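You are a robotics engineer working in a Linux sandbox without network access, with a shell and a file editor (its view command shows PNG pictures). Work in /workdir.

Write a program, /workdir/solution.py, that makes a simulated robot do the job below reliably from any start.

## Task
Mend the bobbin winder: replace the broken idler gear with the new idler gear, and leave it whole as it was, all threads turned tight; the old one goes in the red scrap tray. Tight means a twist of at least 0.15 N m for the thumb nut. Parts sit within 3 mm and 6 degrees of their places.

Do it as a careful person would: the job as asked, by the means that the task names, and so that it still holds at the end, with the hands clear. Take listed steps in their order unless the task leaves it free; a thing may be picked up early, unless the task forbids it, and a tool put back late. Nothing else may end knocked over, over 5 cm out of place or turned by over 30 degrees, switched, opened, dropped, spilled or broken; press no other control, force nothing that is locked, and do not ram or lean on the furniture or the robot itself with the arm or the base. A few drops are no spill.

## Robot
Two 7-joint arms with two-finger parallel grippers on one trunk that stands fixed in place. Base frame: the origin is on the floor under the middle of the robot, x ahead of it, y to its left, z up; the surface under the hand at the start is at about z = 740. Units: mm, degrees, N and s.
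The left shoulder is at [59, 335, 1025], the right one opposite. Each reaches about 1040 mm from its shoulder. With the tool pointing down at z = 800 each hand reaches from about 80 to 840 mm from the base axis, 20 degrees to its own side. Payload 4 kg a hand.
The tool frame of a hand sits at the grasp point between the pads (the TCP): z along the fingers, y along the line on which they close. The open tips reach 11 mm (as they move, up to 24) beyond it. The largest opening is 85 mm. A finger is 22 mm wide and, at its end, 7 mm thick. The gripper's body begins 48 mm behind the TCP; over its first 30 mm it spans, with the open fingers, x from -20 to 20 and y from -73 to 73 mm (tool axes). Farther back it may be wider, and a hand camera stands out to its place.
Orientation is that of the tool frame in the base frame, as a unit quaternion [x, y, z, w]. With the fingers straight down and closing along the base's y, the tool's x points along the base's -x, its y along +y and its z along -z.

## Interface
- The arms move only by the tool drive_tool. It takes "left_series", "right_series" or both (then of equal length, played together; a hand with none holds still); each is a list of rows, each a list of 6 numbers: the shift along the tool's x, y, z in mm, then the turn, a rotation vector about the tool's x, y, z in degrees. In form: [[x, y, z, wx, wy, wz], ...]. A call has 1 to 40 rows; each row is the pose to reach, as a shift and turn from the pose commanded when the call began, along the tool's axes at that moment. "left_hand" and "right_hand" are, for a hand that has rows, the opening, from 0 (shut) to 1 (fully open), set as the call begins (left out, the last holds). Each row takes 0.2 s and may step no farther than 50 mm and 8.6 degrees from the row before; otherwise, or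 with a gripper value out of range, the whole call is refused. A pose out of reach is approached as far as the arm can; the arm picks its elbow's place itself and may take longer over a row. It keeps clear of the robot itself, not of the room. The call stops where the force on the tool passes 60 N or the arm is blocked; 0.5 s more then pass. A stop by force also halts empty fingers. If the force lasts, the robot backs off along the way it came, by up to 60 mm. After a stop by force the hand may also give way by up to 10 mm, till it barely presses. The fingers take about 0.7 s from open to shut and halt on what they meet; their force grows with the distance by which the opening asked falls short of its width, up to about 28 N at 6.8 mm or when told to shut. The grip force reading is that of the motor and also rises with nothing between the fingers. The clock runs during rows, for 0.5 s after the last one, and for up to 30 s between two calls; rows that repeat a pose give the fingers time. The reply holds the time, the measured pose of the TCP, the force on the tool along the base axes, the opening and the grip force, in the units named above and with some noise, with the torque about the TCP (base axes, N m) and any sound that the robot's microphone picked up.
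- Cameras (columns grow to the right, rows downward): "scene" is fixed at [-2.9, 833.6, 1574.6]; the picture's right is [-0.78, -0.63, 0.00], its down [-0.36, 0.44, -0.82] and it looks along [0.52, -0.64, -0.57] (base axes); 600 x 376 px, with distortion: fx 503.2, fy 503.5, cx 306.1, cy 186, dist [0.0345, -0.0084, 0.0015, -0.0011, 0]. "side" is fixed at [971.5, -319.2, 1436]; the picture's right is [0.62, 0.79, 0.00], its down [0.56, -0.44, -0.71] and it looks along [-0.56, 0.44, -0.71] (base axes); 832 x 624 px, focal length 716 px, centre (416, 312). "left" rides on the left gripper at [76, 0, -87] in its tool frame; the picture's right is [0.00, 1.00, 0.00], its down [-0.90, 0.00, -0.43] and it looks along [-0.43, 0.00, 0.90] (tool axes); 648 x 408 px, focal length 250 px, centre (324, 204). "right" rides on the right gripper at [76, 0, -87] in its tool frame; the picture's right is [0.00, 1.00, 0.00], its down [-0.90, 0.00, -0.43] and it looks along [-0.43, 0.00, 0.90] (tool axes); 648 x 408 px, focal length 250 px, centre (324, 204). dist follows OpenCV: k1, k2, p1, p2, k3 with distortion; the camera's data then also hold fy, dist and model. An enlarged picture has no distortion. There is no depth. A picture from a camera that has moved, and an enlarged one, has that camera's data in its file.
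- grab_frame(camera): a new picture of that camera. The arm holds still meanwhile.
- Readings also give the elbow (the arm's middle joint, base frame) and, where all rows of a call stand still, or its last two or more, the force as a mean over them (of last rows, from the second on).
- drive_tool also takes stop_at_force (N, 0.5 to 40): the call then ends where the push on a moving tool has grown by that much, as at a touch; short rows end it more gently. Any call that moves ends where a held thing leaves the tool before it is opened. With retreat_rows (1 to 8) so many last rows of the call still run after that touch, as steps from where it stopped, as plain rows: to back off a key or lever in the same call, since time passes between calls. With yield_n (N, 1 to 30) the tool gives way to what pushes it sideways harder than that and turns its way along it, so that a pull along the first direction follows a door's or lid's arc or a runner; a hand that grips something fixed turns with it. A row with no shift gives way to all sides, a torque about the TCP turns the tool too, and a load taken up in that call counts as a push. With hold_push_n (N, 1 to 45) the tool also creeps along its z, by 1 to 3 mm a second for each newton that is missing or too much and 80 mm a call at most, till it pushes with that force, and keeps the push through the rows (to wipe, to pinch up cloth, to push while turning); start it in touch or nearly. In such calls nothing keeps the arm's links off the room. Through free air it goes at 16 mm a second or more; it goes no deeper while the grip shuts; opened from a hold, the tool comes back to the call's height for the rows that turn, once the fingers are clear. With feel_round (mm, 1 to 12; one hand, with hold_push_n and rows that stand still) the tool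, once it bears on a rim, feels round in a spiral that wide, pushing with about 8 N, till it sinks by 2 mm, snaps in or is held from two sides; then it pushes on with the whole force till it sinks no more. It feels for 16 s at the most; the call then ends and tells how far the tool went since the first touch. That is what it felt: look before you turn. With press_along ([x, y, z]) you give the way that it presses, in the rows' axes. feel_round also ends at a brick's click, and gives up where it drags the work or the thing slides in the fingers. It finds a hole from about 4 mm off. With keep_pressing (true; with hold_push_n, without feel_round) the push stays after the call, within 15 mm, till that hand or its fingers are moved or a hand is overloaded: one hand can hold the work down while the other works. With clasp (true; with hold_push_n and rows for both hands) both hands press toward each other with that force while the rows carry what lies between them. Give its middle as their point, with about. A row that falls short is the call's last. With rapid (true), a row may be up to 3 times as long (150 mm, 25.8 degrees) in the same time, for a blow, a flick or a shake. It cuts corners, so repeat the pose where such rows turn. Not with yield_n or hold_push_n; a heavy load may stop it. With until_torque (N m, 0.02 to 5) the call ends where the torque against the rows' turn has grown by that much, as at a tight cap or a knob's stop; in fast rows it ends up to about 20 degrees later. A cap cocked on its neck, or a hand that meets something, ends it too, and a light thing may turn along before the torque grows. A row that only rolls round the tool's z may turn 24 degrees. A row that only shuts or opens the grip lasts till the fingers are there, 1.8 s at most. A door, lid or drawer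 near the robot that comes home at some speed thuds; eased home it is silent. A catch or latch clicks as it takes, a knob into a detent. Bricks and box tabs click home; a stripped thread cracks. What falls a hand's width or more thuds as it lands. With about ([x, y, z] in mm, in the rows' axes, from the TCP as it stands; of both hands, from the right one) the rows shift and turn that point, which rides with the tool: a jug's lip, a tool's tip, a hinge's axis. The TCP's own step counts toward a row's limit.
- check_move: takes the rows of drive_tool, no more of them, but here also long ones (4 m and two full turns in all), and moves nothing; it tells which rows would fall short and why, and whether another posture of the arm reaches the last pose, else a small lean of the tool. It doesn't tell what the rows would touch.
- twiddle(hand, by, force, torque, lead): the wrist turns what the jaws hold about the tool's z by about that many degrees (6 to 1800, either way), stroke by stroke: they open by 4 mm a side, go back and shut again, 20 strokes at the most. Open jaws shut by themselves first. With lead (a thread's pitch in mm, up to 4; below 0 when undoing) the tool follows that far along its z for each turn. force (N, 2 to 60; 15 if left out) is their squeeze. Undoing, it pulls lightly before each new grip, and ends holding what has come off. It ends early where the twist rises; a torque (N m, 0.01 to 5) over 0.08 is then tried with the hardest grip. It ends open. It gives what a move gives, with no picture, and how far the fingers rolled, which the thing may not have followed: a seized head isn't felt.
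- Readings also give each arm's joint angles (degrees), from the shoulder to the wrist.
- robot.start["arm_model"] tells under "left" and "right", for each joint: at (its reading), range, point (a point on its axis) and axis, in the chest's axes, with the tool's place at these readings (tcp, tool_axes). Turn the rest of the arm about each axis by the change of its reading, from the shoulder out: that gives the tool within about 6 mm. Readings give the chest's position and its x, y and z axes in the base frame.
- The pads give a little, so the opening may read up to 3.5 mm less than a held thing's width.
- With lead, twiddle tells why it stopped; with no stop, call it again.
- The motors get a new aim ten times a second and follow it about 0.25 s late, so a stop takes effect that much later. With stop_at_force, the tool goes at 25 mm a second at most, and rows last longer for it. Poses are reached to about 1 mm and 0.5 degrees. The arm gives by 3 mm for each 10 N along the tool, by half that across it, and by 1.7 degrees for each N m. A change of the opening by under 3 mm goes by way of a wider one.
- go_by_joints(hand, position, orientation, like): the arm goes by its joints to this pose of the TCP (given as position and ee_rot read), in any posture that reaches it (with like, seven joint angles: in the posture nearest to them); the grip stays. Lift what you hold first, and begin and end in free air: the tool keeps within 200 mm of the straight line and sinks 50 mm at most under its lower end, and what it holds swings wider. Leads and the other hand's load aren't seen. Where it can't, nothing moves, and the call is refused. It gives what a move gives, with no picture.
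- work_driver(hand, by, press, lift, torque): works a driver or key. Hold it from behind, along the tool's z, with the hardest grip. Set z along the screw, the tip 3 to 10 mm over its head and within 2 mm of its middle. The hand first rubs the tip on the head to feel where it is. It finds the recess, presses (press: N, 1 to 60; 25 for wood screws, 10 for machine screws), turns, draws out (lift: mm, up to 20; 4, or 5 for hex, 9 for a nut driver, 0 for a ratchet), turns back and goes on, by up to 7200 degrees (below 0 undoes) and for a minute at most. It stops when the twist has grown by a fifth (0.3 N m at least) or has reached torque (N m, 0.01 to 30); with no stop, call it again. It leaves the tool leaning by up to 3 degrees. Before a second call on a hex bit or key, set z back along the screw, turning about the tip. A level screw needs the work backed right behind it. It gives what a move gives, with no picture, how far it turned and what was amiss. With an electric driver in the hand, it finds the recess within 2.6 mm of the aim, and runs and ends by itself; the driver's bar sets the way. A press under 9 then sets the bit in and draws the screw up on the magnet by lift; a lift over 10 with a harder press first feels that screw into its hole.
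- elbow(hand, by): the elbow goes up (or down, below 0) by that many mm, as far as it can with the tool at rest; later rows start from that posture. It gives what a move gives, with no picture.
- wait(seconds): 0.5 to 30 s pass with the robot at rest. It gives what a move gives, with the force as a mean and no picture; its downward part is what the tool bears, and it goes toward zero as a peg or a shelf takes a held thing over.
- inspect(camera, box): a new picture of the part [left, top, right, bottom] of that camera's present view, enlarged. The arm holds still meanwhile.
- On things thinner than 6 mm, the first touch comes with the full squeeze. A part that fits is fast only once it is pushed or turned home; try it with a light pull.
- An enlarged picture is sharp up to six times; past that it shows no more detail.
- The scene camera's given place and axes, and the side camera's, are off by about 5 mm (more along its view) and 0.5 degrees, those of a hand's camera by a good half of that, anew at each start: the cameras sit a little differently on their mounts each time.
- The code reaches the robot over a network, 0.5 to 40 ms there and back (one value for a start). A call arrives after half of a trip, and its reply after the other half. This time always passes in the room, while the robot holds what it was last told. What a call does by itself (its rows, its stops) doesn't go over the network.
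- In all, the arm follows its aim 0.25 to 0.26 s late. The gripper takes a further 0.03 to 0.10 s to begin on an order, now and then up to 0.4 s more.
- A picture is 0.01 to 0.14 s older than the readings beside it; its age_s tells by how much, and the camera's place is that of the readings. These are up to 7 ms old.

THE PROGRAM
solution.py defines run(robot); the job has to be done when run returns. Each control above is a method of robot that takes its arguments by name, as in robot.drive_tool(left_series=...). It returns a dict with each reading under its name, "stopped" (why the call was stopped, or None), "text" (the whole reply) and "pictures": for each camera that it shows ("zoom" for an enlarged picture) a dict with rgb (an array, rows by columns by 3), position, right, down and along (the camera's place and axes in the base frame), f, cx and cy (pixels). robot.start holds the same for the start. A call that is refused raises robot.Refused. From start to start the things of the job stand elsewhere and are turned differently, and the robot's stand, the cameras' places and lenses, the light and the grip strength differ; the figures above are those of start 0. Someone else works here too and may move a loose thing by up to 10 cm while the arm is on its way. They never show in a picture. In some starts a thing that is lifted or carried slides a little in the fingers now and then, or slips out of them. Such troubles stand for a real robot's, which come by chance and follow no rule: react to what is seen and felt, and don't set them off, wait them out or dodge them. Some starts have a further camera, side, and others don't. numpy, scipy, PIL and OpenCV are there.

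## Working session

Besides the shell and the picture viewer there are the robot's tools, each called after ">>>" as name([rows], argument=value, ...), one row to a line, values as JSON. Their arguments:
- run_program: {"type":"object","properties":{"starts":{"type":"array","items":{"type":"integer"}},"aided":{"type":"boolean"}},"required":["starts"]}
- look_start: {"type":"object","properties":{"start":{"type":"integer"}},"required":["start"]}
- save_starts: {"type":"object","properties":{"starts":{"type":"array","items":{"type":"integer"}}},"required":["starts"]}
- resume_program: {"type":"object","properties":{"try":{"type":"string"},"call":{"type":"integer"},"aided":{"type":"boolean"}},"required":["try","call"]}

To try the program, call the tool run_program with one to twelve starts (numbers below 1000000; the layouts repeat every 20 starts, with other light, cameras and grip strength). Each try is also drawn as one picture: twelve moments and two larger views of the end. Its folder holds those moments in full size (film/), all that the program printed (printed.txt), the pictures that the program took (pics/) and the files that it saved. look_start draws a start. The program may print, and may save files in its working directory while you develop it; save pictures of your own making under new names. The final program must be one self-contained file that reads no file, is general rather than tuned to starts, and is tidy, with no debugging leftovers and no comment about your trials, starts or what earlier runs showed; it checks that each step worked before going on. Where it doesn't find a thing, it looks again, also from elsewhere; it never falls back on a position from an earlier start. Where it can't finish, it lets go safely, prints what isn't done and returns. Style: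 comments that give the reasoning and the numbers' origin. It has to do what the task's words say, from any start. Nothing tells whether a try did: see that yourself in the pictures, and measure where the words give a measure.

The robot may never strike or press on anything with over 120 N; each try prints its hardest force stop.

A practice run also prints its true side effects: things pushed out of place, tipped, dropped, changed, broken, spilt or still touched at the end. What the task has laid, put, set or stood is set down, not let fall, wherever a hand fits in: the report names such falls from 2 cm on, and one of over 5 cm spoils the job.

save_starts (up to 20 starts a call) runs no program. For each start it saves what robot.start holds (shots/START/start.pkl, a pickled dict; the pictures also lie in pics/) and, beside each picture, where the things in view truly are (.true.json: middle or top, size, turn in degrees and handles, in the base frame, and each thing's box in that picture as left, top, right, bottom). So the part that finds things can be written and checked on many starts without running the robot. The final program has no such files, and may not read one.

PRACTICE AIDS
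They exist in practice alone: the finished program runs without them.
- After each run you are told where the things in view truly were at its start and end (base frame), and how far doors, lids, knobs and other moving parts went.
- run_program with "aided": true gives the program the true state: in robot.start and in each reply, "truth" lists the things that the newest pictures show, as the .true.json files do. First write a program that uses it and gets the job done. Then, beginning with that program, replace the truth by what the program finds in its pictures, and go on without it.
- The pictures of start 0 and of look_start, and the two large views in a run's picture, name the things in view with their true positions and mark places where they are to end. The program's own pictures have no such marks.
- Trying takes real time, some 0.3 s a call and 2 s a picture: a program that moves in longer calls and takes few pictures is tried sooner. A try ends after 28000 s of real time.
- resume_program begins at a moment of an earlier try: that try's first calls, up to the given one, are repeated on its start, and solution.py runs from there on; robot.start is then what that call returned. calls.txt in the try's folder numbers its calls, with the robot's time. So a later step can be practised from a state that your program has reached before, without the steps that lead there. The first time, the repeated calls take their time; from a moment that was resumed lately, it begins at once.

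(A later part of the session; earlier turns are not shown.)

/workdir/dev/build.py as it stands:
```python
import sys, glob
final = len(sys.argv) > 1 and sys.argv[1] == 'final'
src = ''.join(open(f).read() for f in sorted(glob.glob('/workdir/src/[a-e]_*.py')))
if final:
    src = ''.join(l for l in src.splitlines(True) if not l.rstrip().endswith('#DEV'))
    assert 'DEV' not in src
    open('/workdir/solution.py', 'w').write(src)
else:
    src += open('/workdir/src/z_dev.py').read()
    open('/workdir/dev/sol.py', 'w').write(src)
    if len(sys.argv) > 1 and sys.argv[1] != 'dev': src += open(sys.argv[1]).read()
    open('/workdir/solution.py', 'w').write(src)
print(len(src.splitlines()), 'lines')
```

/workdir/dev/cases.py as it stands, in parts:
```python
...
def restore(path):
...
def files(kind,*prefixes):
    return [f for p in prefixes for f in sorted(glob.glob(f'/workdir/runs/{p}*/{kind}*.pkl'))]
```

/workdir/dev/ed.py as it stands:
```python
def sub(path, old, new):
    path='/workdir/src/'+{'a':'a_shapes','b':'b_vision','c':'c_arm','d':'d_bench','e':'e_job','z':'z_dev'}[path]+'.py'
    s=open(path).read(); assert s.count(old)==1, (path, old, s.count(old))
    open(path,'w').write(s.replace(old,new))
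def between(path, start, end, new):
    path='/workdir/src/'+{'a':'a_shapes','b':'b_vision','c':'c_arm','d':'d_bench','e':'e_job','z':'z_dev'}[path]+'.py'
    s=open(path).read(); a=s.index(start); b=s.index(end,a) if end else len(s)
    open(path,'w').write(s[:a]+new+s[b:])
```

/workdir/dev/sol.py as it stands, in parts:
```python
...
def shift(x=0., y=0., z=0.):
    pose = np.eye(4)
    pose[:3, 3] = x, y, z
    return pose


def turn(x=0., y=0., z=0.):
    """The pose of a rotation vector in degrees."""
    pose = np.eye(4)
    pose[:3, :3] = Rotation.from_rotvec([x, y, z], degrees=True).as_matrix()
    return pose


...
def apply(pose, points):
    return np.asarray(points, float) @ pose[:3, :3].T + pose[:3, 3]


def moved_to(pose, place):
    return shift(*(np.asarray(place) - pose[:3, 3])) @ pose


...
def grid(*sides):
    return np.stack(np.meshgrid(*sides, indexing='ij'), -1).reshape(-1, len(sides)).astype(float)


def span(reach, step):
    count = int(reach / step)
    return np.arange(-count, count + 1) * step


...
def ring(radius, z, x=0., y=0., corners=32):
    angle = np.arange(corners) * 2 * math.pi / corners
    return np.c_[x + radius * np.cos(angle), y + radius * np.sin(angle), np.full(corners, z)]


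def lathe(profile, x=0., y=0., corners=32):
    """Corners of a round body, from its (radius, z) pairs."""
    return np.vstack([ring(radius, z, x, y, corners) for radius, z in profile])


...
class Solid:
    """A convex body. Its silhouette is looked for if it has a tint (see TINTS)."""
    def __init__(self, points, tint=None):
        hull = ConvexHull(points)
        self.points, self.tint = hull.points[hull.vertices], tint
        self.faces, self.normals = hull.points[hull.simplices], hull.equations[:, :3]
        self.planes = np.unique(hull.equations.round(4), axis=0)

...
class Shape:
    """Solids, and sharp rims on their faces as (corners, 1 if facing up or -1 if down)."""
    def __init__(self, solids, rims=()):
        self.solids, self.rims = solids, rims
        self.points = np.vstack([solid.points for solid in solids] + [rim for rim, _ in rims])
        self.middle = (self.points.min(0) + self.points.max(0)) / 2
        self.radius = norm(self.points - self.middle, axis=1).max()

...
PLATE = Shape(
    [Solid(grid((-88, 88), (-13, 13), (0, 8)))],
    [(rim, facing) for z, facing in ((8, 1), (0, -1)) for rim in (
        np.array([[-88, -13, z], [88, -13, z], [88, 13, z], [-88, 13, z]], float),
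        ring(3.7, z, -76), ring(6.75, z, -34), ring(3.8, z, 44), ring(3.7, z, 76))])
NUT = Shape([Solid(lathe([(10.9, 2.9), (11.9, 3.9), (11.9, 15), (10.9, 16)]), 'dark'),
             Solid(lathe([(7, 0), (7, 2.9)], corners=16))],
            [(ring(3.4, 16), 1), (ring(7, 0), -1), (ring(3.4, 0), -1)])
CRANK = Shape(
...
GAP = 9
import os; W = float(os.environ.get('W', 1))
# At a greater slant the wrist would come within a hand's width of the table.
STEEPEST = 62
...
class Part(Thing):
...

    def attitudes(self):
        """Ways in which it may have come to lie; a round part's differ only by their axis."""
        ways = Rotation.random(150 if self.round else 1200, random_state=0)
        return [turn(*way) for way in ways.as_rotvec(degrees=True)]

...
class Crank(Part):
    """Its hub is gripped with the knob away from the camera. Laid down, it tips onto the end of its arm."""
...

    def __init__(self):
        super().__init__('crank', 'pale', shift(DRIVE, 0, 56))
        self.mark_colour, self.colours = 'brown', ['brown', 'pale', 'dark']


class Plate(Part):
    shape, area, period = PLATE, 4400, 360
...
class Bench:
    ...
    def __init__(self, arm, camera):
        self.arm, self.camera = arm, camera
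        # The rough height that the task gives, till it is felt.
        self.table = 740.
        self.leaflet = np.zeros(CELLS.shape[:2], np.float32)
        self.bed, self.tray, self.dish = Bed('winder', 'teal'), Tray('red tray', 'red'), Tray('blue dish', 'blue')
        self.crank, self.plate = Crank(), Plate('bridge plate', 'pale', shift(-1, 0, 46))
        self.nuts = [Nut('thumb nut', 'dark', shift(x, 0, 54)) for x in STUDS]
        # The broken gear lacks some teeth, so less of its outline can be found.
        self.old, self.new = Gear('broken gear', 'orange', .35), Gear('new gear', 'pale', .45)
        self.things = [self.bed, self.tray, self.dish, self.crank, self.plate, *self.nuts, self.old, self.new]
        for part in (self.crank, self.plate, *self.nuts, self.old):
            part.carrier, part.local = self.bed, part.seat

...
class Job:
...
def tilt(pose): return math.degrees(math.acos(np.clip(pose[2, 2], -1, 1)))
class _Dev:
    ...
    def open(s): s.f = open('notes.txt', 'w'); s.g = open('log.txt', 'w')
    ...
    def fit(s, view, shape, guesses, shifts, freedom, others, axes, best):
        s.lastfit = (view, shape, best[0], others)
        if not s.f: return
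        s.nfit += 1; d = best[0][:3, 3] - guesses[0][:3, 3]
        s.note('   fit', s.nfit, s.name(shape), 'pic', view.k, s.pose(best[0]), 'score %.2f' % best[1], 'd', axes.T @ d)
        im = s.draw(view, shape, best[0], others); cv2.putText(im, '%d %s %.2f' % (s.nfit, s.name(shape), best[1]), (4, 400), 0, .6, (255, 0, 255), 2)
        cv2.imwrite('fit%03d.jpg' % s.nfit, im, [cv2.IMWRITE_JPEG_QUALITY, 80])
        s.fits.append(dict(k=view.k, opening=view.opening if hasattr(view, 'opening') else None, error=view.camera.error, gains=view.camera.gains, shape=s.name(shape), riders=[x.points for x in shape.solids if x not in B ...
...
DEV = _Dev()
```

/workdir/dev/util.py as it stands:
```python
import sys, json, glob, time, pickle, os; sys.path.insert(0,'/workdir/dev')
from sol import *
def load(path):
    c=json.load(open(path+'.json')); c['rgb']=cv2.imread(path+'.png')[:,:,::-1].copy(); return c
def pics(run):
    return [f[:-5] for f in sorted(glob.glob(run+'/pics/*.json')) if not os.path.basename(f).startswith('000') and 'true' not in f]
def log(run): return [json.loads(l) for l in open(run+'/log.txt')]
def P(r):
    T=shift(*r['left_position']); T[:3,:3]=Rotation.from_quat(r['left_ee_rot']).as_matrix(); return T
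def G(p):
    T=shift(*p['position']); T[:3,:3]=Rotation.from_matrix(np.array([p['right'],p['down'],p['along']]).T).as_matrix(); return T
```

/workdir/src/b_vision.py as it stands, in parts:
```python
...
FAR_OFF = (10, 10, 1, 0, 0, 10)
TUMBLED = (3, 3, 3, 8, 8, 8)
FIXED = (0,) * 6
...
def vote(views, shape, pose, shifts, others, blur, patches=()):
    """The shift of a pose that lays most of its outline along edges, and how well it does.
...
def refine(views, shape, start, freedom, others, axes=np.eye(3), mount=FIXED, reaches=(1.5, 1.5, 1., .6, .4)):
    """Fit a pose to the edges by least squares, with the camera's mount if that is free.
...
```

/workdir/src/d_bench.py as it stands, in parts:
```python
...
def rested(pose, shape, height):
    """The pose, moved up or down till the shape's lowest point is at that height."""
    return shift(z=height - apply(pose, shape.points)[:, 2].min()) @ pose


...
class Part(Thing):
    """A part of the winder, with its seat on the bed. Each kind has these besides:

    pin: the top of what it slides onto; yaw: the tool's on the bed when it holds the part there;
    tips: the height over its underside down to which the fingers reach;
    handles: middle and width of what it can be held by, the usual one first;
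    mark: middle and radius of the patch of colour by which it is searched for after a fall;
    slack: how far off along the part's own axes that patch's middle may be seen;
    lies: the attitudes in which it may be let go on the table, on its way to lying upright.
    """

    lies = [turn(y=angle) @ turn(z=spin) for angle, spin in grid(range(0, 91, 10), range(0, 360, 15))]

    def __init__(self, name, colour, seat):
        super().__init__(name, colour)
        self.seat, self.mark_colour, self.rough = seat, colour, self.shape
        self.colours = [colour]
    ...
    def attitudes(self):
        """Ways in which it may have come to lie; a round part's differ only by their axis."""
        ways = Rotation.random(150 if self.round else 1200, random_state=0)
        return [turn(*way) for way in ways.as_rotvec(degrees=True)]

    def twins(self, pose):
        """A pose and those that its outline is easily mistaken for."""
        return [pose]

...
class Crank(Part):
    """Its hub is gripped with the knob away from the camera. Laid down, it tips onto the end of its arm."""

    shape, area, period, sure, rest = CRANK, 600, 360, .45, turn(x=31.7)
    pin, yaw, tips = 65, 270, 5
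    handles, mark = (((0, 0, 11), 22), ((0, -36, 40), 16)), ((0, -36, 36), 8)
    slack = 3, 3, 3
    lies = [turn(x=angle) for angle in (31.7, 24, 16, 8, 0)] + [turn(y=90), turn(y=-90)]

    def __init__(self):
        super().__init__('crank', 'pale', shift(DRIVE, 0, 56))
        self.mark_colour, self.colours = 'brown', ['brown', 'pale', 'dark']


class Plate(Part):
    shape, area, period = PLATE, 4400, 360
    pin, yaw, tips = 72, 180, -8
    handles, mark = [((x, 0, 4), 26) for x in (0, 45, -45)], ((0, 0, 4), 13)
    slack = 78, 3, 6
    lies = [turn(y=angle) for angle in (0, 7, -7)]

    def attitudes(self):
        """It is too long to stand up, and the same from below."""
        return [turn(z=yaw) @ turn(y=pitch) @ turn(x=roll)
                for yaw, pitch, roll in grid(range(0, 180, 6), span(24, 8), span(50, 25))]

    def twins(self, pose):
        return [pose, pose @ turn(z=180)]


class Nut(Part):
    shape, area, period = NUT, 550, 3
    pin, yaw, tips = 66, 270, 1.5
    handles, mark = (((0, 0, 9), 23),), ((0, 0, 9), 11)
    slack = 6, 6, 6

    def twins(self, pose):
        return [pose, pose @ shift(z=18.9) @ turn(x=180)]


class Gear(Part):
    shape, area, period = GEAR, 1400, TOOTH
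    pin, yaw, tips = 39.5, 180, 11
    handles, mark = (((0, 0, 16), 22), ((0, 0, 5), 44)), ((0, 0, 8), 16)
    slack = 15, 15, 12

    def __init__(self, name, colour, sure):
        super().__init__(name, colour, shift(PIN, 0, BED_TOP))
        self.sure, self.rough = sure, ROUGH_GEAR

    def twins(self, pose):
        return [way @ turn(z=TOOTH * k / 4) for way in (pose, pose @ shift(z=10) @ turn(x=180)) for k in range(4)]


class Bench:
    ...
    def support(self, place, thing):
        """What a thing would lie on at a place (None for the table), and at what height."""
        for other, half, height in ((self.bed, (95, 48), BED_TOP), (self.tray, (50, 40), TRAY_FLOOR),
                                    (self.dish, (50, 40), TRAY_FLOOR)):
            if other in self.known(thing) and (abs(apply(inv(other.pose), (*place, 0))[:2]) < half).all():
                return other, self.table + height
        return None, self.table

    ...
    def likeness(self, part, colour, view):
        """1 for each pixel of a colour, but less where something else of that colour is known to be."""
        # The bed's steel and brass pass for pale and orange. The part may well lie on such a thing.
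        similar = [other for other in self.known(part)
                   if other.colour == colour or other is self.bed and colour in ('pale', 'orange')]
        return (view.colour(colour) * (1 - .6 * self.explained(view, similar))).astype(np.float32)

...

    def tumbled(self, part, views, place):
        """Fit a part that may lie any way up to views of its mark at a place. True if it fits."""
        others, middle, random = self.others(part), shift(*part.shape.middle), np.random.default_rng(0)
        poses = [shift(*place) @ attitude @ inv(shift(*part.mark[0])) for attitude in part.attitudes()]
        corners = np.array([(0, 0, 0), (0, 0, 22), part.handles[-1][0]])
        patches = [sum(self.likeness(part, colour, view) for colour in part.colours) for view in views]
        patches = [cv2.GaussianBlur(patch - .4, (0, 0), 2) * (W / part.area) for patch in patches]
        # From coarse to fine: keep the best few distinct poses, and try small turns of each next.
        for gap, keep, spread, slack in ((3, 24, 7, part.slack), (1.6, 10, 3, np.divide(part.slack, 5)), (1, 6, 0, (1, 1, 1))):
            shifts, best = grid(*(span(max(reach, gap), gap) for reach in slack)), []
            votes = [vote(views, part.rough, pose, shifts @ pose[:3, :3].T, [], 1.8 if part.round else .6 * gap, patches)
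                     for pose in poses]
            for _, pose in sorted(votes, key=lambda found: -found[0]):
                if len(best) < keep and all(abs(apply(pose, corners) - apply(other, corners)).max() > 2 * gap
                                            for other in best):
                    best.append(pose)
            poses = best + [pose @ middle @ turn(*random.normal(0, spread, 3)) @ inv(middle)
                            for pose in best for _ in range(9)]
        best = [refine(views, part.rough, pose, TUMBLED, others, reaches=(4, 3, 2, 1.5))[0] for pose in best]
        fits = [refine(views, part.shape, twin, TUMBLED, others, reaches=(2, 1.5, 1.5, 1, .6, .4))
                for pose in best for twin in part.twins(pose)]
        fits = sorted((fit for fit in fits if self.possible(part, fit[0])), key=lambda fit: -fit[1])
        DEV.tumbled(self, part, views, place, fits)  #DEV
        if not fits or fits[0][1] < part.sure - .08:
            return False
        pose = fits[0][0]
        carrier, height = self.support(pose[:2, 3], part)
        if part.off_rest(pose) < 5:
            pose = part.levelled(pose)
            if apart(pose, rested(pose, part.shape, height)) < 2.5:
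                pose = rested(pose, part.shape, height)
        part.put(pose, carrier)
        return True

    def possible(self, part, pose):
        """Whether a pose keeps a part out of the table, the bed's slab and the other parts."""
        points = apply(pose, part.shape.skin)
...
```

```bash
cd /workdir; cat > /tmp/p1.py <<'E'
import sys; sys.path.insert(0,'/workdir/dev')
from ed import *
sub('a','''             Solid(lathe([(7, 0), (7, 2.9)], corners=16))],
            [(ring(3.4, 16), 1), (ring(7, 0), -1), (ring(3.4, 0), -1)])''','''             Solid(lathe([(7.75, 0), (7.75, 2.9)], corners=16))],
            [(ring(3.4, 16), 1), (ring(7.75, 0), -1), (ring(3.3, 0), -1)])''')
sub('d','''    lies: the attitudes in which''','''    stable: the attitudes in which it comes to rest on a flat surface;
    lies: the attitudes in which''')
sub('d','''    slack = 3, 3, 3
''','''    slack, stable = (3, 3, 3), [rest, turn(y=90), turn(y=-90), turn(x=152), turn(x=-152)]
''')
sub('d','''    slack = 78, 3, 6
''','''    slack, stable = (78, 3, 6), [turn(), turn(x=90)]
''')
sub('d','''    slack = 6, 6, 6
''','''    slack, stable = (6, 6, 6), [turn(x=angle) for angle in (0, 90, 180)]
''')
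sub('d','''    slack = 15, 15, 12
''','''    slack, stable = (15, 15, 12), [turn(x=angle) for angle in (0, 90, 131, 180)]
''')
between('d','''    def tumbled(self''','''        DEV.tumbled(''','''    def tumbled(self, part, views, place):
        """Fit a part that may lie any way up to views of its mark at a place. True if it fits."""
        others, floor = self.others(part), self.support(place[:2], part)[1]
        patches = [sum(self.likeness(part, colour, view) for colour in part.colours) for view in views]
        patches = [cv2.GaussianBlur(patch - .4, (0, 0), 2) * (W / part.area) for patch in patches]
        at_mark, middle = inv(shift(*part.mark[0])), shift(*part.shape.middle)
        landmarks, random = np.array([(0, 0, 0), (0, 0, 22), part.handles[-1][0]]), np.random.default_rng(0)

        def search(poses, free):
            """From coarse to fine: keep the best few distinct poses, and try small turns of each next."""
            for shape, gap, slack, keep, spread in (
                    (part.rough, 3, part.slack, 8 + 16 * free, 7), (part.rough, 1.6, np.divide(part.slack, 5), 6, 3),
                    (part.shape, .8, (1.6,) * 3, 6, 1.5), (part.shape, .5, (0,) * 3, 6, 0)):
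                shifts, best = grid(*(span(max(reach, gap), gap) for reach in slack)), []
                blur = 1.8 if part.round and gap > 1 else .6 * gap
                votes = [vote(views, shape, pose, shifts @ pose[:3, :3].T * (1, 1, free), [], blur, patches)
                         for pose in poses]
                for _, pose in sorted(votes, key=lambda found: -found[0]):
                    if len(best) < keep and all(abs(apply(pose, landmarks) - apply(other, landmarks)).max() > 2 * gap
                                                for other in best):
                        best.append(pose)
                poses = best + [moved_to(turn(*random.normal(0, spread, 3) * (free, free, 1)) @ pose,
                                         apply(pose, part.shape.middle)) @ inv(middle) for pose in best for _ in range(5 + 4 * free)]
                if gap == 1.6:
                    poses = [twin for pose in poses for twin in part.twins(pose)]
                if not free:
                    poses = [rested(pose, part.shape, floor) for pose in poses]
            return [refine(views, part.shape, pose, TUMBLED if free else LYING, others) for pose in best]

        # Most often it lies flat, so such a fit is given a start of 0.05.
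        lying = [rested(shift(*place) @ turn(z=yaw) @ way @ at_mark, part.shape, floor)
                 for way in part.stable for yaw in range(0, 360, 8)]
        fits = [(pose, share + .05) for pose, share in search(lying, False)]
        fits += search([shift(*place) @ way @ at_mark for way in part.attitudes()], True)
        fits = sorted((fit for fit in fits if self.possible(part, fit[0])), key=lambda fit: -fit[1])
''')
sub('b','TUMBLED = (3, 3, 3, 8, 8, 8)','LYING, TUMBLED = (3, 3, .3, 1, 1, 8), (3, 3, 3, 8, 8, 8)')
E
python3 /tmp/p1.py; python3 dev/build.py; time timeout 570 python3 dev/t11.py crank,gear,nut 017 018 019 | cut -c1-170
```

```text
1791 lines
018158/05 broken g 20s off 22 z 52 tilt 2 err 14.3 168 BAD  [(0.43, 170), (0.39, 166), (0.38, 48), (0.37, 168)]
57 cases 1 bad
real	5m2.885s
user	9m18.125s
sys	0m0.921s
```

```bash
cd /workdir; cat > /tmp/p1.py <<'E'
import sys; sys.path.insert(0,'/workdir/dev')
from ed import *
sub('a','''NUT = Shape(''','''# Lying askew, it shows a side face, whose lower edge stands out more than its upper.
ROUGH_PLATE = Shape([Solid(PLATE.solids[0].points, 'any')], PLATE.rims)
NUT = Shape(''')
sub('d','''    def attitudes(self):
        """It is too long''','''    def __init__(self):
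        super().__init__('bridge plate', 'pale', shift(-1, 0, 46))
        self.rough = ROUGH_PLATE

    def attitudes(self):
        """It is too long''')
sub('d',"Crank(), Plate('bridge plate', 'pale', shift(-1, 0, 46))","Crank(), Plate()")
sub('d','''import os; W = float(os.environ.get('W', 1))
''','')
sub('d',' * (W / part.area)',' / part.area')
E
python3 /tmp/p1.py; python3 dev/build.py; time ALL=1 timeout 570 python3 dev/t11.py plate 017 018 019 | cut -c1-170
cat > dev/t15.py <<'E'
"""false positives: fit at the wrong marks of the wide views"""
import os; os.environ['OPENBLAS_NUM_THREADS']='1'
from cases import *
import sol
cv2.setNumThreads(1)
def one(f):
    B,part,views,c,T=restore(f)
    if T is None or len(views)<2 or norm(c['place']-T['centre'])<part.shape.radius+8: return
    got={}
    sol.DEV.tumbled=lambda B,p,v,pl,fits: got.update(fits=fits)
    ok=B.tumbled(part,views,c['place']); fits=got['fits']
    return f"{f[14:-4]} {part.name} off {norm(c['place']-T['centre']):.0f} {ok} "+str([(round(float(q[1]),2),round(tilt(q[0]))) for q in fits[:2]])
if __name__=='__main__':
    from multiprocessing import Pool
    for r in Pool(2).map(one,files('tumbled',*sys.argv[1:]),1):
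        if r: print(r)
E
timeout 300 python3 dev/t15.py 017 018 019
```

```text
1796 lines
017147/02 bridge p 43s off 31 z 20 tilt 0 err 0.7 0   [(0.91, 0)]
018148/04 bridge p 41s off 4 z 11 tilt 36 err 0.4 1   [(0.87, 35)]
018149/04 bridge p 41s off 3 z 4 tilt 0 err 1.1 0   [(1.01, 0)]
018150/04 bridge p 40s off 45 z 36 tilt 11 err 0.7 0   [(0.92, 11)]
018151/04 bridge p 39s off 4 z 19 tilt 18 err 0.5 2   [(0.91, 16)]
018152/04 bridge p 41s off 62 z 18 tilt 164 err 0.6 0   [(1.0, 16)]
018153/04 bridge p 40s off 2 z 4 tilt 180 err 0.7 0   [(1.03, 0)]
018154/03 bridge p 40s off 60 z 19 tilt 156 err 0.7 1   [(0.85, 23)]
018157/04 bridge p 38s off 66 z 42 tilt 120 err 1.1 1   [(0.58, 61)]
018158/04 bridge p 36s off 55 z 32 tilt 30 err 4.2 21 BAD  [(0.71, 9), (0.69, 9), (0.64, 9), (0.59, 9)]
019107/01 bridge p 37s off 67 z 20 tilt 0 err 1.0 0   [(0.84, 0)]
019107/02 bridge p 40s off 12 z 20 tilt 0 err 0.4 0   [(0.79, 0)]
12 cases 1 bad
017_start144/tumbled01 thumb nut off 277 False [(0.16, 83), (0.14, 88)]
017_start144/tumbled02 thumb nut off 210 False [(0.09, 90), (0.07, 90)]
017_start144/tumbled03 thumb nut off 338 False [(0.05, 90), (0.05, 90)]
017_start144/tumbled04 thumb nut off 393 False [(0.17, 92), (0.15, 91)]
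017_start144/tumbled05 thumb nut off 357 False [(0.05, 90), (0.05, 90)]
real	4m2.880s
user	7m24.922s
sys	0m20.009s
```

```bash
cd /workdir; cp dev/x7.py dev/x8.py; cat >> dev/x8.py <<'E'
_steps = Job.steps
def _steps2(self):
    s = _steps(self)
    return [s[0], s[1], s[-1], s[1], s[-1]]
Job.steps = _steps2
E
python3 dev/build.py dev/x8.py
```

```text
1833 lines
```

>>> run_program(starts=[160,161,162,163,164], aided=true)

```text
start 160: the program ran to its end; ended at 679 s after 355 calls; force stops 0; side effects: none; picture: runs/020_start160/film.png
truly, at the start (base frame, mm): bobbin winder bed middle [549.0, 115.0, 773.0], turned -105.0 degrees; drive gear middle [558.0, 149.0, 784.0], turned -105.0 degrees; spindle gear middle [537.0, 74.0, 787.0], turned -105.0 degrees; idler gear middle [410.0, 50.0, 751.0], turned -7.0 degrees; bridge plate middle [549.0, 116.0, 790.0], turned -105.0 degrees; thumb nut middle [569.0, 189.0, 802.0], turned -105.0 degrees; thumb nut middle [529.0, 43.0, 802.0], turned -105.0 degrees; crank middle [542.0, 153.0, 820.0], turned -105.0 degrees; broken idler gear middle [545.0, 103.0, 773.0], turned -105.0 degrees; red scrap tray top [585.0, -157.0, 744.0], turned 100.0 degrees; scrap tray middle [585.0, -157.0, 748.0], turned -80.0 degrees; spares dish middle [533.0, 362.0, 748.0], turned -101.0 degrees; bobbin winder leaflet middle [782.0, 143.0, 873.0], turned -86.0 degrees
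truly, at the end (base frame, mm): bobbin winder bed middle [549.0, 115.0, 773.0], turned -105.0 degrees; drive gear middle [558.0, 149.0, 784.0], turned -105.0 degrees; spindle gear middle [537.0, 74.0, 787.0], turned -105.0 degrees; idler gear middle [410.0, 50.0, 751.0], turned -7.0 degrees; bridge plate middle [549.0, 116.0, 790.0], turned -105.0 degrees; thumb nut middle [569.0, 189.0, 802.0], turned -105.0 degrees; thumb nut middle [529.0, 43.0, 802.0], turned -105.0 degrees; crank middle [542.0, 153.0, 820.0], turned -106.0 degrees; broken idler gear middle [545.0, 103.0, 773.0], turned -105.0 degrees; red scrap tray top [585.0, -157.0, 744.0], turned 100.0 degrees; bobbin winder leaflet middle [782.0, 143.0, 873.0], turned -86.0 degrees; spares dish middle [533.0, 362.0, 748.0], turned -101.0 degrees; scrap tray middle [585.0, -157.0, 748.0], turned -80.0 degrees
the crank has left the fingers; going on from there
the crank was laid down for a better grip; going on from there
the crank was laid down for a better grip; going on from there
the crank was laid down for a better grip; going on from there
the crank has left the fingers; going on from there
the crank was laid down for a better grip; going on from there
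the crank has left the fingers; going on from there
the crank has left the fingers; going on from there
the fingers missed the crank; going on from there
the crank was laid down for a better grip; going on from there
The bobbin winder is mended.

start 161: the program ran to its end; ended at 716 s after 365 calls; force stops 0; side effects: none; picture: runs/020_start161/film.png
truly, at the start (base frame, mm): bobbin winder bed middle [464.0, 72.0, 773.0], turned -61.0 degrees; drive gear middle [447.0, 103.0, 784.0], turned -61.0 degrees; spindle gear middle [484.0, 34.0, 787.0], turned -61.0 degrees; idler gear middle [308.0, 207.0, 751.0], turned -27.0 degrees; bridge plate middle [463.0, 73.0, 790.0], turned -61.0 degrees; thumb nut middle [427.0, 139.0, 802.0], turned -61.0 degrees; thumb nut middle [500.0, 6.0, 802.0], turned -61.0 degrees; crank middle [432.0, 95.0, 820.0], turned -61.0 degrees; broken idler gear middle [470.0, 60.0, 773.0], turned -61.0 degrees; red scrap tray top [488.0, -193.0, 744.0], turned 81.0 degrees; scrap tray middle [488.0, -193.0, 748.0], turned -99.0 degrees; bobbin winder leaflet middle [693.0, 112.0, 873.0], turned -90.0 degrees; spares dish middle [410.0, 311.0, 748.0], turned -101.0 degrees
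truly, at the end (base frame, mm): bobbin winder bed middle [464.0, 72.0, 773.0], turned -61.0 degrees; drive gear middle [447.0, 102.0, 784.0], turned -61.0 degrees; spindle gear middle [484.0, 34.0, 787.0], turned -61.0 degrees; idler gear middle [308.0, 207.0, 751.0], turned -27.0 degrees; bridge plate middle [463.0, 73.0, 790.0], turned -61.0 degrees; thumb nut middle [427.0, 139.0, 802.0], turned -61.0 degrees; thumb nut middle [500.0, 6.0, 802.0], turned -61.0 degrees; crank middle [335.0, 28.0, 750.0], turned -122.0 degrees; broken idler gear middle [470.0, 60.0, 773.0], turned -61.0 degrees; red scrap tray top [488.0, -193.0, 744.0], turned 81.0 degrees; bobbin winder leaflet middle [693.0, 112.0, 873.0], turned -90.0 degrees
the crank has left the fingers; going on from there
the crank has left the fingers; going on from there
the crank has slid in the fingers; going on from there
the crank was laid down for a better grip; going on from there
the crank has slid in the fingers; going on from there
the crank was laid down for a better grip; going on from there
the crank was laid down for a better grip; going on from there
the crank was laid down for a better grip; going on from there
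the crank was laid down for a better grip; going on from there
the crank was laid down for a better grip; going on from there
the crank was laid down for a better grip; going on from there
the crank was laid down for a better grip; going on from there
the crank was laid down for a better grip; going on from there
the crank was laid down for a better grip; going on from there
the crank was laid down for a better grip; going on from there
Stopped: the crank is still not right after 14 attempts. Not done: put the crank back, take off the crank, put the crank back.

start 162: the program ran to its end; ended at 1132 s after 538 calls; force stops 0; side effects: none; picture: runs/020_start162/film.png
truly, at the start (base frame, mm): bobbin winder bed middle [388.0, 82.0, 773.0], turned -108.0 degrees; drive gear middle [399.0, 115.0, 784.0], turned -108.0 degrees; spindle gear middle [375.0, 41.0, 787.0], turned -108.0 degrees; idler gear middle [358.0, 296.0, 751.0], turned 100.0 degrees; bridge plate middle [389.0, 83.0, 790.0], turned -108.0 degrees; thumb nut middle [413.0, 155.0, 802.0], turned -108.0 degrees; thumb nut middle [365.0, 10.0, 802.0], turned -108.0 degrees; crank middle [384.0, 120.0, 820.0], turned -108.0 degrees; broken idler gear middle [384.0, 69.0, 773.0], turned -108.0 degrees; red scrap tray top [534.0, -111.0, 744.0], turned 96.0 degrees; scrap tray middle [534.0, -111.0, 748.0], turned -84.0 degrees; spares dish middle [472.0, 371.0, 748.0], turned -103.0 degrees; bobbin winder leaflet middle [719.0, 152.0, 873.0], turned -94.0 degrees
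truly, at the end (base frame, mm): bobbin winder bed middle [388.0, 82.0, 773.0], turned -108.0 degrees; drive gear middle [399.0, 115.0, 784.0], turned -108.0 degrees; spindle gear middle [375.0, 41.0, 787.0], turned -108.0 degrees; idler gear middle [358.0, 296.0, 751.0], turned 100.0 degrees; bridge plate middle [389.0, 83.0, 790.0], turned -108.0 degrees; thumb nut middle [413.0, 155.0, 802.0], turned -108.0 degrees; thumb nut middle [365.0, 10.0, 802.0], turned -108.0 degrees; crank middle [325.0, 239.0, 750.0], turned -164.0 degrees; broken idler gear middle [385.0, 69.0, 773.0], turned -107.0 degrees; red scrap tray top [534.0, -111.0, 744.0], turned 96.0 degrees; bobbin winder leaflet middle [719.0, 152.0, 873.0], turned -94.0 degrees; spares dish middle [472.0, 371.0, 748.0], turned -103.0 degrees
the crank has left the fingers; going on from there
the crank was laid down for a better grip; going on from there
the hand fell short of its goal (None); going on from there
the crank was laid down for a better grip; going on from there
the crank was laid down for a better grip; going on from there
the crank has left the fingers; going on from there
the crank was laid down for a better grip; going on from there
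the crank has slid in the fingers; going on from there
the crank was laid down for a better grip; going on from there
the crank has left the fingers; going on from there
the fingers missed the crank; going on from there
the crank was laid down for a better grip; going on from there
the crank was laid down for a better grip; going on from there
the crank was laid down for a better grip; going on from there
the crank has slid in the fingers; going on from there
the crank was laid down for a better grip; going on from there
the crank has slid in the fingers; going on from there
the crank was laid down for a better grip; going on from there
the crank was laid down for a better grip; going on from there
the fingers missed the crank; going on from there
the crank was laid down for a better grip; going on from there
the crank was laid down for a better grip; going on from there
the crank was laid down for a better grip; going on from there
Stopped: the crank is still not right after 14 attempts. Not done: take off the crank, put the crank back.

start 163: the program ran to its end; ended at 711 s after 340 calls; force stops 0; side effects: none; picture: runs/020_start163/film.png
truly, at the start (base frame, mm): bobbin winder bed middle [466.0, 69.0, 773.0], turned -97.0 degrees; drive gear middle [470.0, 103.0, 784.0], turned -97.0 degrees; spindle gear middle [460.0, 26.0, 787.0], turned -97.0 degrees; idler gear middle [508.0, 242.0, 751.0], turned 124.0 degrees; bridge plate middle [466.0, 70.0, 790.0], turned -97.0 degrees; thumb nut middle [475.0, 145.0, 802.0], turned -97.0 degrees; thumb nut middle [457.0, -6.0, 802.0], turned -97.0 degrees; crank middle [454.0, 105.0, 820.0], turned -97.0 degrees; broken idler gear middle [464.0, 56.0, 773.0], turned -97.0 degrees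; red scrap tray top [420.0, -96.0, 744.0], turned -2.0 degrees; scrap tray middle [420.0, -96.0, 748.0], turned 178.0 degrees; spares dish middle [387.0, 311.0, 748.0], turned -92.0 degrees; bobbin winder leaflet middle [703.0, 57.0, 873.0], turned -81.0 degrees
truly, at the end (base frame, mm): bobbin winder bed middle [466.0, 69.0, 773.0], turned -97.0 degrees; drive gear middle [470.0, 104.0, 784.0], turned -97.0 degrees; spindle gear middle [460.0, 26.0, 787.0], turned -97.0 degrees; idler gear middle [508.0, 242.0, 751.0], turned 124.0 degrees; bridge plate middle [466.0, 70.0, 790.0], turned -97.0 degrees; thumb nut middle [475.0, 145.0, 802.0], turned -97.0 degrees; thumb nut middle [457.0, -6.0, 802.0], turned -97.0 degrees; crank middle [553.0, -72.0, 750.0], turned 128.0 degrees; broken idler gear middle [464.0, 56.0, 773.0], turned -97.0 degrees; red scrap tray top [416.0, -96.0, 744.0], turned -3.0 degrees; spares dish middle [387.0, 311.0, 748.0], turned -92.0 degrees; bobbin winder leaflet middle [703.0, 57.0, 873.0], turned -81.0 degrees; scrap tray middle [416.0, -96.0, 748.0], turned 177.0 degrees
the crank has left the fingers; going on from there
the crank was laid down for a better grip; going on from there
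the crank has slid in the fingers; going on from there
the crank was laid down for a better grip; going on from there
the crank was laid down for a better grip; going on from there
the crank was laid down for a better grip; going on from there
the crank has slid in the fingers; going on from there
the crank was laid down for a better grip; going on from there
the crank was laid down for a better grip; going on from there
the crank was laid down for a better grip; going on from there
the crank was laid down for a better grip; going on from there
the crank was laid down for a better grip; going on from there
the crank was laid down for a better grip; going on from there
the crank was laid down for a better grip; going on from there
Stopped: the crank is still not right after 14 attempts. Not done: take off the crank, put the crank back, take off the crank, put the crank back.

start 164: the program ran to its end; ended at 1424 s after 751 calls; force stops 0; side effects: none; picture: runs/020_start164/film.png
truly, at the start (base frame, mm): bobbin winder bed middle [350.0, 113.0, 773.0], turned -142.0 degrees; drive gear middle [378.0, 135.0, 784.0], turned -142.0 degrees; spindle gear middle [316.0, 87.0, 787.0], turned -142.0 degrees; idler gear middle [498.0, 288.0, 751.0], turned 85.0 degrees; bridge plate middle [351.0, 114.0, 790.0], turned -142.0 degrees; thumb nut middle [411.0, 160.0, 802.0], turned -142.0 degrees; thumb nut middle [291.0, 67.0, 802.0], turned -142.0 degrees; crank middle [368.0, 148.0, 820.0], turned -142.0 degrees; broken idler gear middle [340.0, 105.0, 773.0], turned -142.0 degrees; red scrap tray top [495.0, -71.0, 744.0], turned 101.0 degrees; scrap tray middle [495.0, -71.0, 748.0], turned -79.0 degrees; bobbin winder leaflet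 middle [680.0, 180.0, 873.0], turned -95.0 degrees; spares dish middle [420.0, 419.0, 748.0], turned -97.0 degrees
truly, at the end (base frame, mm): bobbin winder bed middle [350.0, 113.0, 773.0], turned -142.0 degrees; drive gear middle [377.0, 135.0, 784.0], turned -142.0 degrees; spindle gear middle [316.0, 87.0, 787.0], turned -142.0 degrees; idler gear middle [498.0, 288.0, 751.0], turned 85.0 degrees; bridge plate middle [351.0, 114.0, 790.0], turned -142.0 degrees; thumb nut middle [411.0, 160.0, 802.0], turned -142.0 degrees; thumb nut middle [291.0, 67.0, 802.0], turned -142.0 degrees; crank middle [367.0, 148.0, 820.0], turned -141.0 degrees; broken idler gear middle [340.0, 105.0, 773.0], turned -142.0 degrees; red scrap tray top [495.0, -71.0, 744.0], turned 101.0 degrees; scrap tray middle [495.0, -71.0, 748.0], turned -79.0 degrees; bobbin winder leaflet middle [680.0, 180.0, 873.0], turned -95.0 degrees; spares dish middle [420.0, 419.0, 748.0], turned -97.0 degrees
the crank has left the fingers; going on from there
the fingers missed the crank; going on from there
the crank was laid down for a better grip; going on from there
the crank has left the fingers; going on from there
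the crank was laid down for a better grip; going on from there
the crank was laid down for a better grip; going on from there
the crank was laid down for a better grip; going on from there
the crank was laid down for a better grip; going on from there
the crank was laid down for a better grip; going on from there
the crank was laid down for a better grip; going on from there
the crank was laid down for a better grip; going on from there
the crank was laid down for a better grip; going on from there
the crank was laid down for a better grip; going on from there
the crank was laid down for a better grip; going on from there
the crank was laid down for a better grip; going on from there
the crank was laid down for a better grip; going on from there
the crank has left the fingers; going on from there
the crank has left the fingers; going on from there
the crank was laid down for a better grip; going on from there
the crank was laid down for a better grip; going on from there
the crank was laid down for a better grip; going on from there
the crank was laid down for a better grip; going on from there
the crank was laid down for a better grip; going on from there
the crank was laid down for a better grip; going on from there
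The bobbin winder is mended.
```

```bash
cd /workdir; cat > dev/sq.py <<'E'
"""recovery sequence in short"""
import sys,glob,re
for d in sorted(glob.glob(f'/workdir/runs/{sys.argv[1]}*')):
    print('==',d[14:]); line=''; grips=''; prev=''
    for l in open(d+'/notes.txt'):
        l=re.sub(r'\s+',' ',l); n=l.split()[0]
        if ' STEP ' in l: print(line) if line else 0; line=''; print(' STEP',l.split('STEP')[1])
        elif ' INJECT ' in l: line+=' INJ'
        elif ' tumbled ' in l: m=re.search(r'tumbled (\d+) .*?\[\((.*?)\)',l); line+=f' [{n}] T{m.group(1)}({m.group(2)})' if m else ' Tnone'
        elif ' truth ' in l and ' tumbled ' in prev: line+=' true'+str(re.findall(r'\], [-\d.]+, (\d+),',l))
        elif 'other grips' in l: grips=' '.join(f'w{w} s{180-float(t):.0f} [{r.replace(".0","").replace(",","")}] c{c}' for w,t,r,c in re.findall(r"\((\d+), '.*? t([\d.]+)\)', \[(.*?)\], (\d+)",l))
        elif ' take ' in l and 'STEP' not in l: line+=' | '+(grips if 'awkward' in l else 'usual')
        elif ' gripped ' in l and 'gripped at' not in l: line+=' o'+l.split('gripped')[1].split()[0]
        elif ' park ' in l: m=re.search(r'rest ([\d.]+) slant ([\d.]+) failed (\d+)',l); line+=f' | park off{float(m.group(1)):.0f} s{float(m.group(2)):.0f} f{m.group(3)}'
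        elif ' lowered ' in l: line+=' low'+l.split(',')[-1].strip(' ]')
        elif 'TROUBLE' in l or 'STOPPED' in l or 'CRASH' in l: print(line,'->',' '.join(l.split()[-4:])); line=''
        prev=l
    print(line)
E
python3 dev/sq.py 020_start163; python3 dev/sq.py 020_start160
```

```text
== 020_start163
 STEP  find the things 
 STEP  take off the crank 
 | usual o22.0 | park off0 s32 f0 INJ -> has left the fingers
 [53] T1(0.59, 153) true['152'] | w22 s41 [10 0 -7 0 -30 -0] c122 w16 s8 [-1 -38 19 -18 -14 -104] c986 o21.8 | park off90 s62 f1 low1.21 -> for a better grip
 [83] T2(0.55, 99) true['90'] | w22 s5 [16 0 3 -0 -80 0] c91 w16 s5 [17 -36 37 -116 0 138] c91 o21.5 | park off90 s10 f1 -> slid in the fingers
 | park off90 s2 f1 low-0.86 -> for a better grip
 [110] T3(0.61, 91) true['90'] | w22 s1 [17 0 6 0 -90 -0] c90 w16 s1 [17 -36 40 0 -90 -0] c90 o21.8 | park off90 s0 f1 low0.2 -> for a better grip
 [138] T4(0.63, 90) true['90'] | w22 s1 [17 -0 6 -0 -90 0] c90 w16 s1 [17 -36 40 -0 -90 0] c90 o22.1 | park off90 s0 f1 low-0.29 -> for a better grip
 [164] T5(0.61, 91) true['90'] | w22 s1 [17 0 6 -0 -90 0] c90 w16 s1 [17 -36 40 -0 -90 0] c90 o22.1 | park off90 s1 f1 -> slid in the fingers
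 | park off90 s6 f1 low-2.13 -> for a better grip
 [193] T6(0.58, 91) true['90'] | w22 s4 [17 0 6 0 -90 0] c90 w16 s4 [17 -36 40 0 -90 0] c90 o22.0 | park off90 s0 f1 low-0.08 -> for a better grip
 [220] T7(0.6, 91) true['90'] | w22 s1 [17 0 6 0 -90 0] c90 w16 s1 [17 -36 40 0 -90 0] c90 o21.8 | park off90 s0 f1 low0.53 -> for a better grip
 [246] T8(0.58, 91) true['90'] | w22 s1 [17 0 6 -0 -90 0] c90 w16 s1 [17 -36 40 -0 -90 0] c90 o22.0 | park off90 s0 f1 low-0.03 -> for a better grip
 [272] T9(0.56, 92) true['90'] | w22 s4 [17 0 6 0 -90 0] c90 w16 s4 [17 -36 40 0 -90 0] c90 o21.8 | park off90 s0 f1 low0.36 -> for a better grip
 [298] T10(0.52, 92) true['90'] | w22 s2 [17 -0 6 0 -90 0] c90 w16 s2 [17 -36 40 0 -90 0] c90 o22.0 | park off90 s0 f1 low-0.39 -> for a better grip
 [325] T11(0.54, 91) true['90'] | w22 s2 [17 0 6 -0 -90 0] c90 w16 s2 [17 -36 40 -0 -90 0] c90 o22.0 | park off90 s0 f1 low-0.09 -> for a better grip
 -> right after 14 attempts

== 020_start160
 STEP  find the things 
 STEP  take off the crank 
 | usual o21.9 INJ -> has left the fingers
 [52] T1(0.66, 164) true['163'] | w22 s14 [10 0 -7 0 -30 -0] c122 o22.0 | park off90 s60 f0 low0.68 -> for a better grip
 [78] T2(0.6, 91) true['90'] | w22 s2 [17 -0 6 -0 -90 0] c90 w16 s41 [19 -36 50 -0 -130 0] c32 o16.7 | park off8 s53 f0 low-1.14 -> for a better grip
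 [108] T3(0.6, 31) true['32'] | w22 s4 [-2 8 26 94 122 -25] c1 w16 s4 [-2 -28 55 94 122 -25] c1 o21.7 | park off0 s8 f0 low-0.06 -> for a better grip
 [133] T4(0.64, 31) true['32'] | usual o22.1 | park off0 s24 f0 low-0.49
 STEP  put the crank back 
 | usual o22.0 INJ -> has left the fingers
 [169] T5(0.71, 32) true['32'] | w22 s25 [6 10 29 81 -140 14] c2 w16 s12 [-0 -28 55 110 -110 30] c0 o16.8 | park off0 s2 f0 low1.38 -> for a better grip
 [195] T6(0.65, 31) true['32'] | usual o21.9 low7.56 low-0.14
 STEP  take off the crank 
 | usual o21.9 | park off0 s31 f0 INJ -> has left the fingers
 [242] T7(0.66, 31) true['32'] | usual o22.2 | park off0 s56 f1 low0.9
 STEP  put the crank back 
 | usual o22.3 INJ -> has left the fingers
 [283] T8(0.79, 91) true['90'] | w16 s61 [-13 -36 52 0 150 0] c20 o0.0 -> fingers missed the crank
 [306] T9(0.78, 91) true['90'] | w22 s2 [-17 0 6 0 90 0] c90 w16 s61 [-13 -36 52 0 150 0] c20 o16.7 | park off8 s38 f1 low0.66 -> for a better grip
 [335] T10(0.77, 31) true['32'] | usual o22.0 low7.81 low0.11
```

```bash
cd /workdir; python3 dev/sq.py 020_start161 | head -12; python3 dev/sq.py 020_start162 | sed 's/ -> for a better grip//'; python3 dev/sq.py 020_start164 | sed 's/ -> for a better grip//' | cut -c1-150
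```

```text
== 020_start161
 STEP  find the things 
 STEP  take off the crank 
 | usual o21.8 | park off0 s32 f0 INJ -> has left the fingers
 [48] T1(0.64, 31) true['32'] | usual o21.8 | park off0 s32 f0 low-0.47
 STEP  put the crank back 
 | usual o22.0 INJ -> has left the fingers
 [85] T2(0.65, 97) true['90'] | w16 s7 [17 -36 40 -127 0 127] c90 o16.7 | park off90 s0 f0 -> slid in the fingers
 | park off90 s4 f0 low-2.74 -> for a better grip
 [113] T3(0.57, 97) true['90'] | w22 s7 [17 0 6 -127 0 127] c90 w16 s7 [17 -36 40 -127 0 127] c90 o22.3 | park off90 s0 f0 -> slid in the fingers
 | park off90 s4 f0 low1.28 -> for a better grip
 [141] T4(0.6, 96) true['90'] | w22 s6 [17 0 6 -127 0 127] c90 w16 s6 [17 -36 40 -127 0 127] c90 o22.3 | park off90 s0 f0 low1.1 -> for a better grip
== 020_start162
 STEP  find the things 
 STEP  take off the crank 
 | usual o22.1 | park off0 s32 f0 INJ -> has left the fingers
 [47] T1(0.67, 91) true['90'] | w22 s11 [20 5 6 12 -89 12] c92 w16 s4 [17 -36 45 -0 -90 -0] c90 o16.8 | park off90 s0 f0 low-0.76
 [72] T2(0.68, 91) true['90'] | w22 s2 [17 0 6 -0 -90 0] c90 w16 s41 [19 -36 50 -0 -130 0] c32 o16.9 | park off8 s54 f0 -> of its goal (None)
 | park off8 s54 f2 low1.24
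 [106] T3(0.6, 31) true['32'] | w22 s4 [-2 8 26 126 -96 34] c1 w16 s4 [-2 -28 55 126 -96 34] c1 o21.4 | park off0 s8 f2 low0.8
 [132] T4(0.59, 32) true['32'] | usual o21.8 | park off0 s32 f2 low-0.28
 STEP  put the crank back 
 | usual o21.9 INJ -> has left the fingers
 [167] T5(0.71, 91) true['90'] | w22 s2 [17 0 6 -0 -90 -0] c90 w16 s41 [19 -36 50 -0 -130 0] c32 o16.7 | park off8 s53 f0 low-0.31
 [194] T6(0.71, 31) true['32'] | w22 s3 [-2 8 26 94 122 -25] c1 w16 s3 [-2 -28 55 94 122 -25] c1 o21.5 | park off0 s8 f0 -> slid in the fingers
 | park off0 s8 f0 low1.7
 [222] T7(0.61, 32) true['32'] | usual o21.9 low-0.04
 STEP  take off the crank 
 | usual o22.2 INJ -> has left the fingers
 [266] T8(0.58, 91) true['90'] | w22 s2 [17 -0 6 0 -90 -0] c90 w16 s2 [17 -36 40 0 -90 -0] c90 o0.0 -> fingers missed the crank
 [288] T9(0.65, 91) true['90'] | w22 s2 [17 0 6 0 -90 0] c90 w16 s2 [17 -36 40 0 -90 0] c90 o22.2 | park off90 s0 f1 low-0.46
 [315] T10(0.65, 89) true['90'] | w22 s4 [17 0 6 0 -90 0] c90 w16 s12 [20 -31 40 12 -89 12] c92 o22.0 | park off90 s0 f2 low-0.98
 [341] T11(0.6, 91) true['90'] | w22 s2 [17 0 6 0 -90 -0] c90 w16 s13 [20 -31 40 12 -89 12] c92 o21.8 | park off90 s0 f2 low-0.43
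 [366] T12(0.7, 91) true['90'] | w22 s2 [17 -0 6 0 -90 0] c90 w16 s13 [20 -31 40 12 -89 12] c92 o21.8 | park off90 s0 f2 -> slid in the fingers
 | park off90 s5 f2 low-1.08
 [393] T13(0.62, 91) true['90'] | w22 s2 [17 0 6 0 -90 0] c90 w16 s13 [20 -31 40 12 -89 12] c92 o21.8 | park off90 s0 f2 -> slid in the fingers
 | park off90 s6 f2 low-1.22
 [424] T14(0.58, 90) true['90'] | w22 s2 [17 0 6 0 -90 -0] c90 w16 s13 [20 -31 40 12 -89 12] c92 o21.6 | park off90 s0 f2 low-0.47
 [449] T15(0.62, 84) true['90'] | w22 s10 [17 -0 6 -0 -90 -0] c90 w16 s45 [17 -32 53 18 -139 7] c15 o0.0 -> fingers missed the crank
 [472] T16(0.64, 87) true['90'] | w22 s5 [17 0 6 0 -90 -0] c90 w16 s13 [21 -36 36 0 -80 -0] c91 o22.2 | park off90 s0 f4 low0.33
 [499] T17(0.63, 85) true['90'] | w22 s9 [17 -0 6 0 -90 -0] c90 w16 s9 [20 -31 40 12 -89 12] c92 o22.2 | park off90 s1 f4 low1.19
 [524] T18(0.71, 92) true['90'] | w22 s2 [17 0 6 -0 -90 -0] c90 w16 s18 [18 -36 39 -0 -70 0] c93 o21.5 | park off90 s0 f4 low-0.04
 -> right after 14 attempts

== 020_start164
 STEP  find the things 
 STEP  take off the crank 
 | usual o21.9 | park off0 s32 f0 INJ -> has left the fingers
 [52] T1(0.58, 91) true['90'] | w22 s2 [17 0 6 -0 -90 -0] c90 w16 s41 [16 -36 53 -0 -130 0] c27 o0.0 -> fingers missed the crank
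 [72] T2(0.64, 90) true['90'] | w22 s11 [17 -0 9 0 -100 -0] c91 w16 s40 [16 -36 53 0 -130 -0] c27 o16.6 | park off0 s55 f6 low-0.14
 [105] T3(0.57, 32) true['32'] | usual o21.8 | park off0 s32 f6 low-0.9
 STEP  put the crank back 
 | usual o22.2 INJ -> has left the fingers
 [148] T4(0.62, 91) true['90'] | w22 s4 [-17 -0 6 0 90 -0] c90 w16 s4 [-17 -36 40 0 90 -0] c90 o22.0 | park off90 s0 f0 low0.82
 [173] T5(0.64, 90) true['90'] | w22 s5 [-17 -0 6 -0 90 -0] c90 w16 s5 [-17 -36 40 -0 90 -0] c90 o21.9 | park off90 s0 f0 low1.31
 [199] T6(0.61, 90) true['90'] | w22 s5 [-17 -0 6 0 90 -0] c90 w16 s5 [-17 -36 40 0 90 -0] c90 o22.0 | park off90 s0 f0 low0.95
 [224] T7(0.63, 90) true['90'] | w22 s2 [-17 -0 6 0 90 -0] c90 w16 s2 [-17 -36 40 0 90 -0] c90 o21.6 | park off90 s0 f0 low0.32
 [249] T8(0.63, 90) true['90'] | w22 s2 [-17 0 6 -0 90 -0] c90 w16 s2 [-17 -36 40 -0 90 -0] c90 o22.2 | park off90 s0 f0 low-0.12
 [274] T9(0.66, 90) true['90'] | w22 s5 [-17 0 6 0 90 -0] c90 w16 s5 [-17 -36 40 0 90 -0] c90 o21.9 | park off90 s0 f0 low0.47
 [300] T10(0.61, 90) true['90'] | w22 s5 [-17 0 6 0 90 -0] c90 w16 s11 [-21 -36 44 0 100 -0] c91 o22.0 | park off90 s1 f0 low0.96
 [326] T11(0.64, 90) true['90'] | w22 s5 [-17 0 6 0 90 -0] c90 w16 s11 [-21 -36 44 0 100 -0] c91 o21.9 | park off90 s0 f0 low0.69
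 [351] T12(0.65, 90) true['90'] | w22 s5 [-17 -0 6 0 90 -0] c90 w16 s5 [-17 -36 40 0 90 -0] c90 o21.8 | park off90 s0 f0 low0.57
 [380] T13(0.6, 91) true['90'] | w22 s2 [-17 0 6 0 90 0] c90 w16 s2 [-17 -36 40 0 90 0] c90 o22.3 | park off90 s0 f0 low0.53
 [407] T14(0.65, 90) true['90'] | w22 s5 [-17 0 6 0 90 0] c90 w16 s40 [-19 -36 50 -0 130 0] c38 o17.0 | park off16 s53 f2 low1.03
 [437] T15(0.57, 32) true['32'] | w22 s6 [2 8 26 94 -122 25] c1 w16 s6 [2 -28 55 94 -122 25] c1 o21.6 | park off0 s8 f2 low0.99
 [465] T16(0.59, 31) true['32'] | usual o22.0 low1.27
 STEP  take off the crank 
 | usual o22.0 | park off0 s32 f0 INJ -> has left the fingers
 [507] T17(0.61, 31) true['32'] | usual o21.9 | park off0 s16 f0 low0.15
 STEP  put the crank back 
 | usual o22.2 INJ -> has left the fingers
 [547] T18(0.65, 91) true['90'] | w16 s1 [-17 -36 40 0 90 -0] c90 o16.8 | park off90 s0 f0 low-0.91
 [573] T19(0.65, 90) true['90'] | w22 s1 [-17 -0 6 -0 90 0] c90 w16 s1 [-17 -36 40 127 -0 127] c90 o22.0 | park off90 s0 f0 low0.2
 [599] T20(0.63, 91) true['90'] | w22 s1 [-17 0 6 0 90 0] c90 w16 s1 [-17 -36 40 127 -0 127] c90 o22.2 | park off90 s0 f0 low0.19
 [625] T21(0.69, 90) true['90'] | w22 s1 [-17 0 6 0 90 -0] c90 w16 s1 [-17 -36 40 127 -0 127] c90 o21.5 | park off90 s0 f0 low0.29
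 [651] T22(0.68, 91) true['90'] | w22 s1 [-17 0 6 -127 0 -127] c90 w16 s34 [-20 -41 46 -148 -20 -86] c62 o16.4 | park off24 s61 f24 low0.46
 [703] T23(0.53, 35) true['32'] | w22 s6 [4 7 26 76 -132 20] c2 w16 s6 [4 -29 55 76 -132 20] c2 o21.6 | park off0 s15 f24 low0.97
 [731] T24(0.65, 31) true['32'] | usual o21.9 low0.14
```

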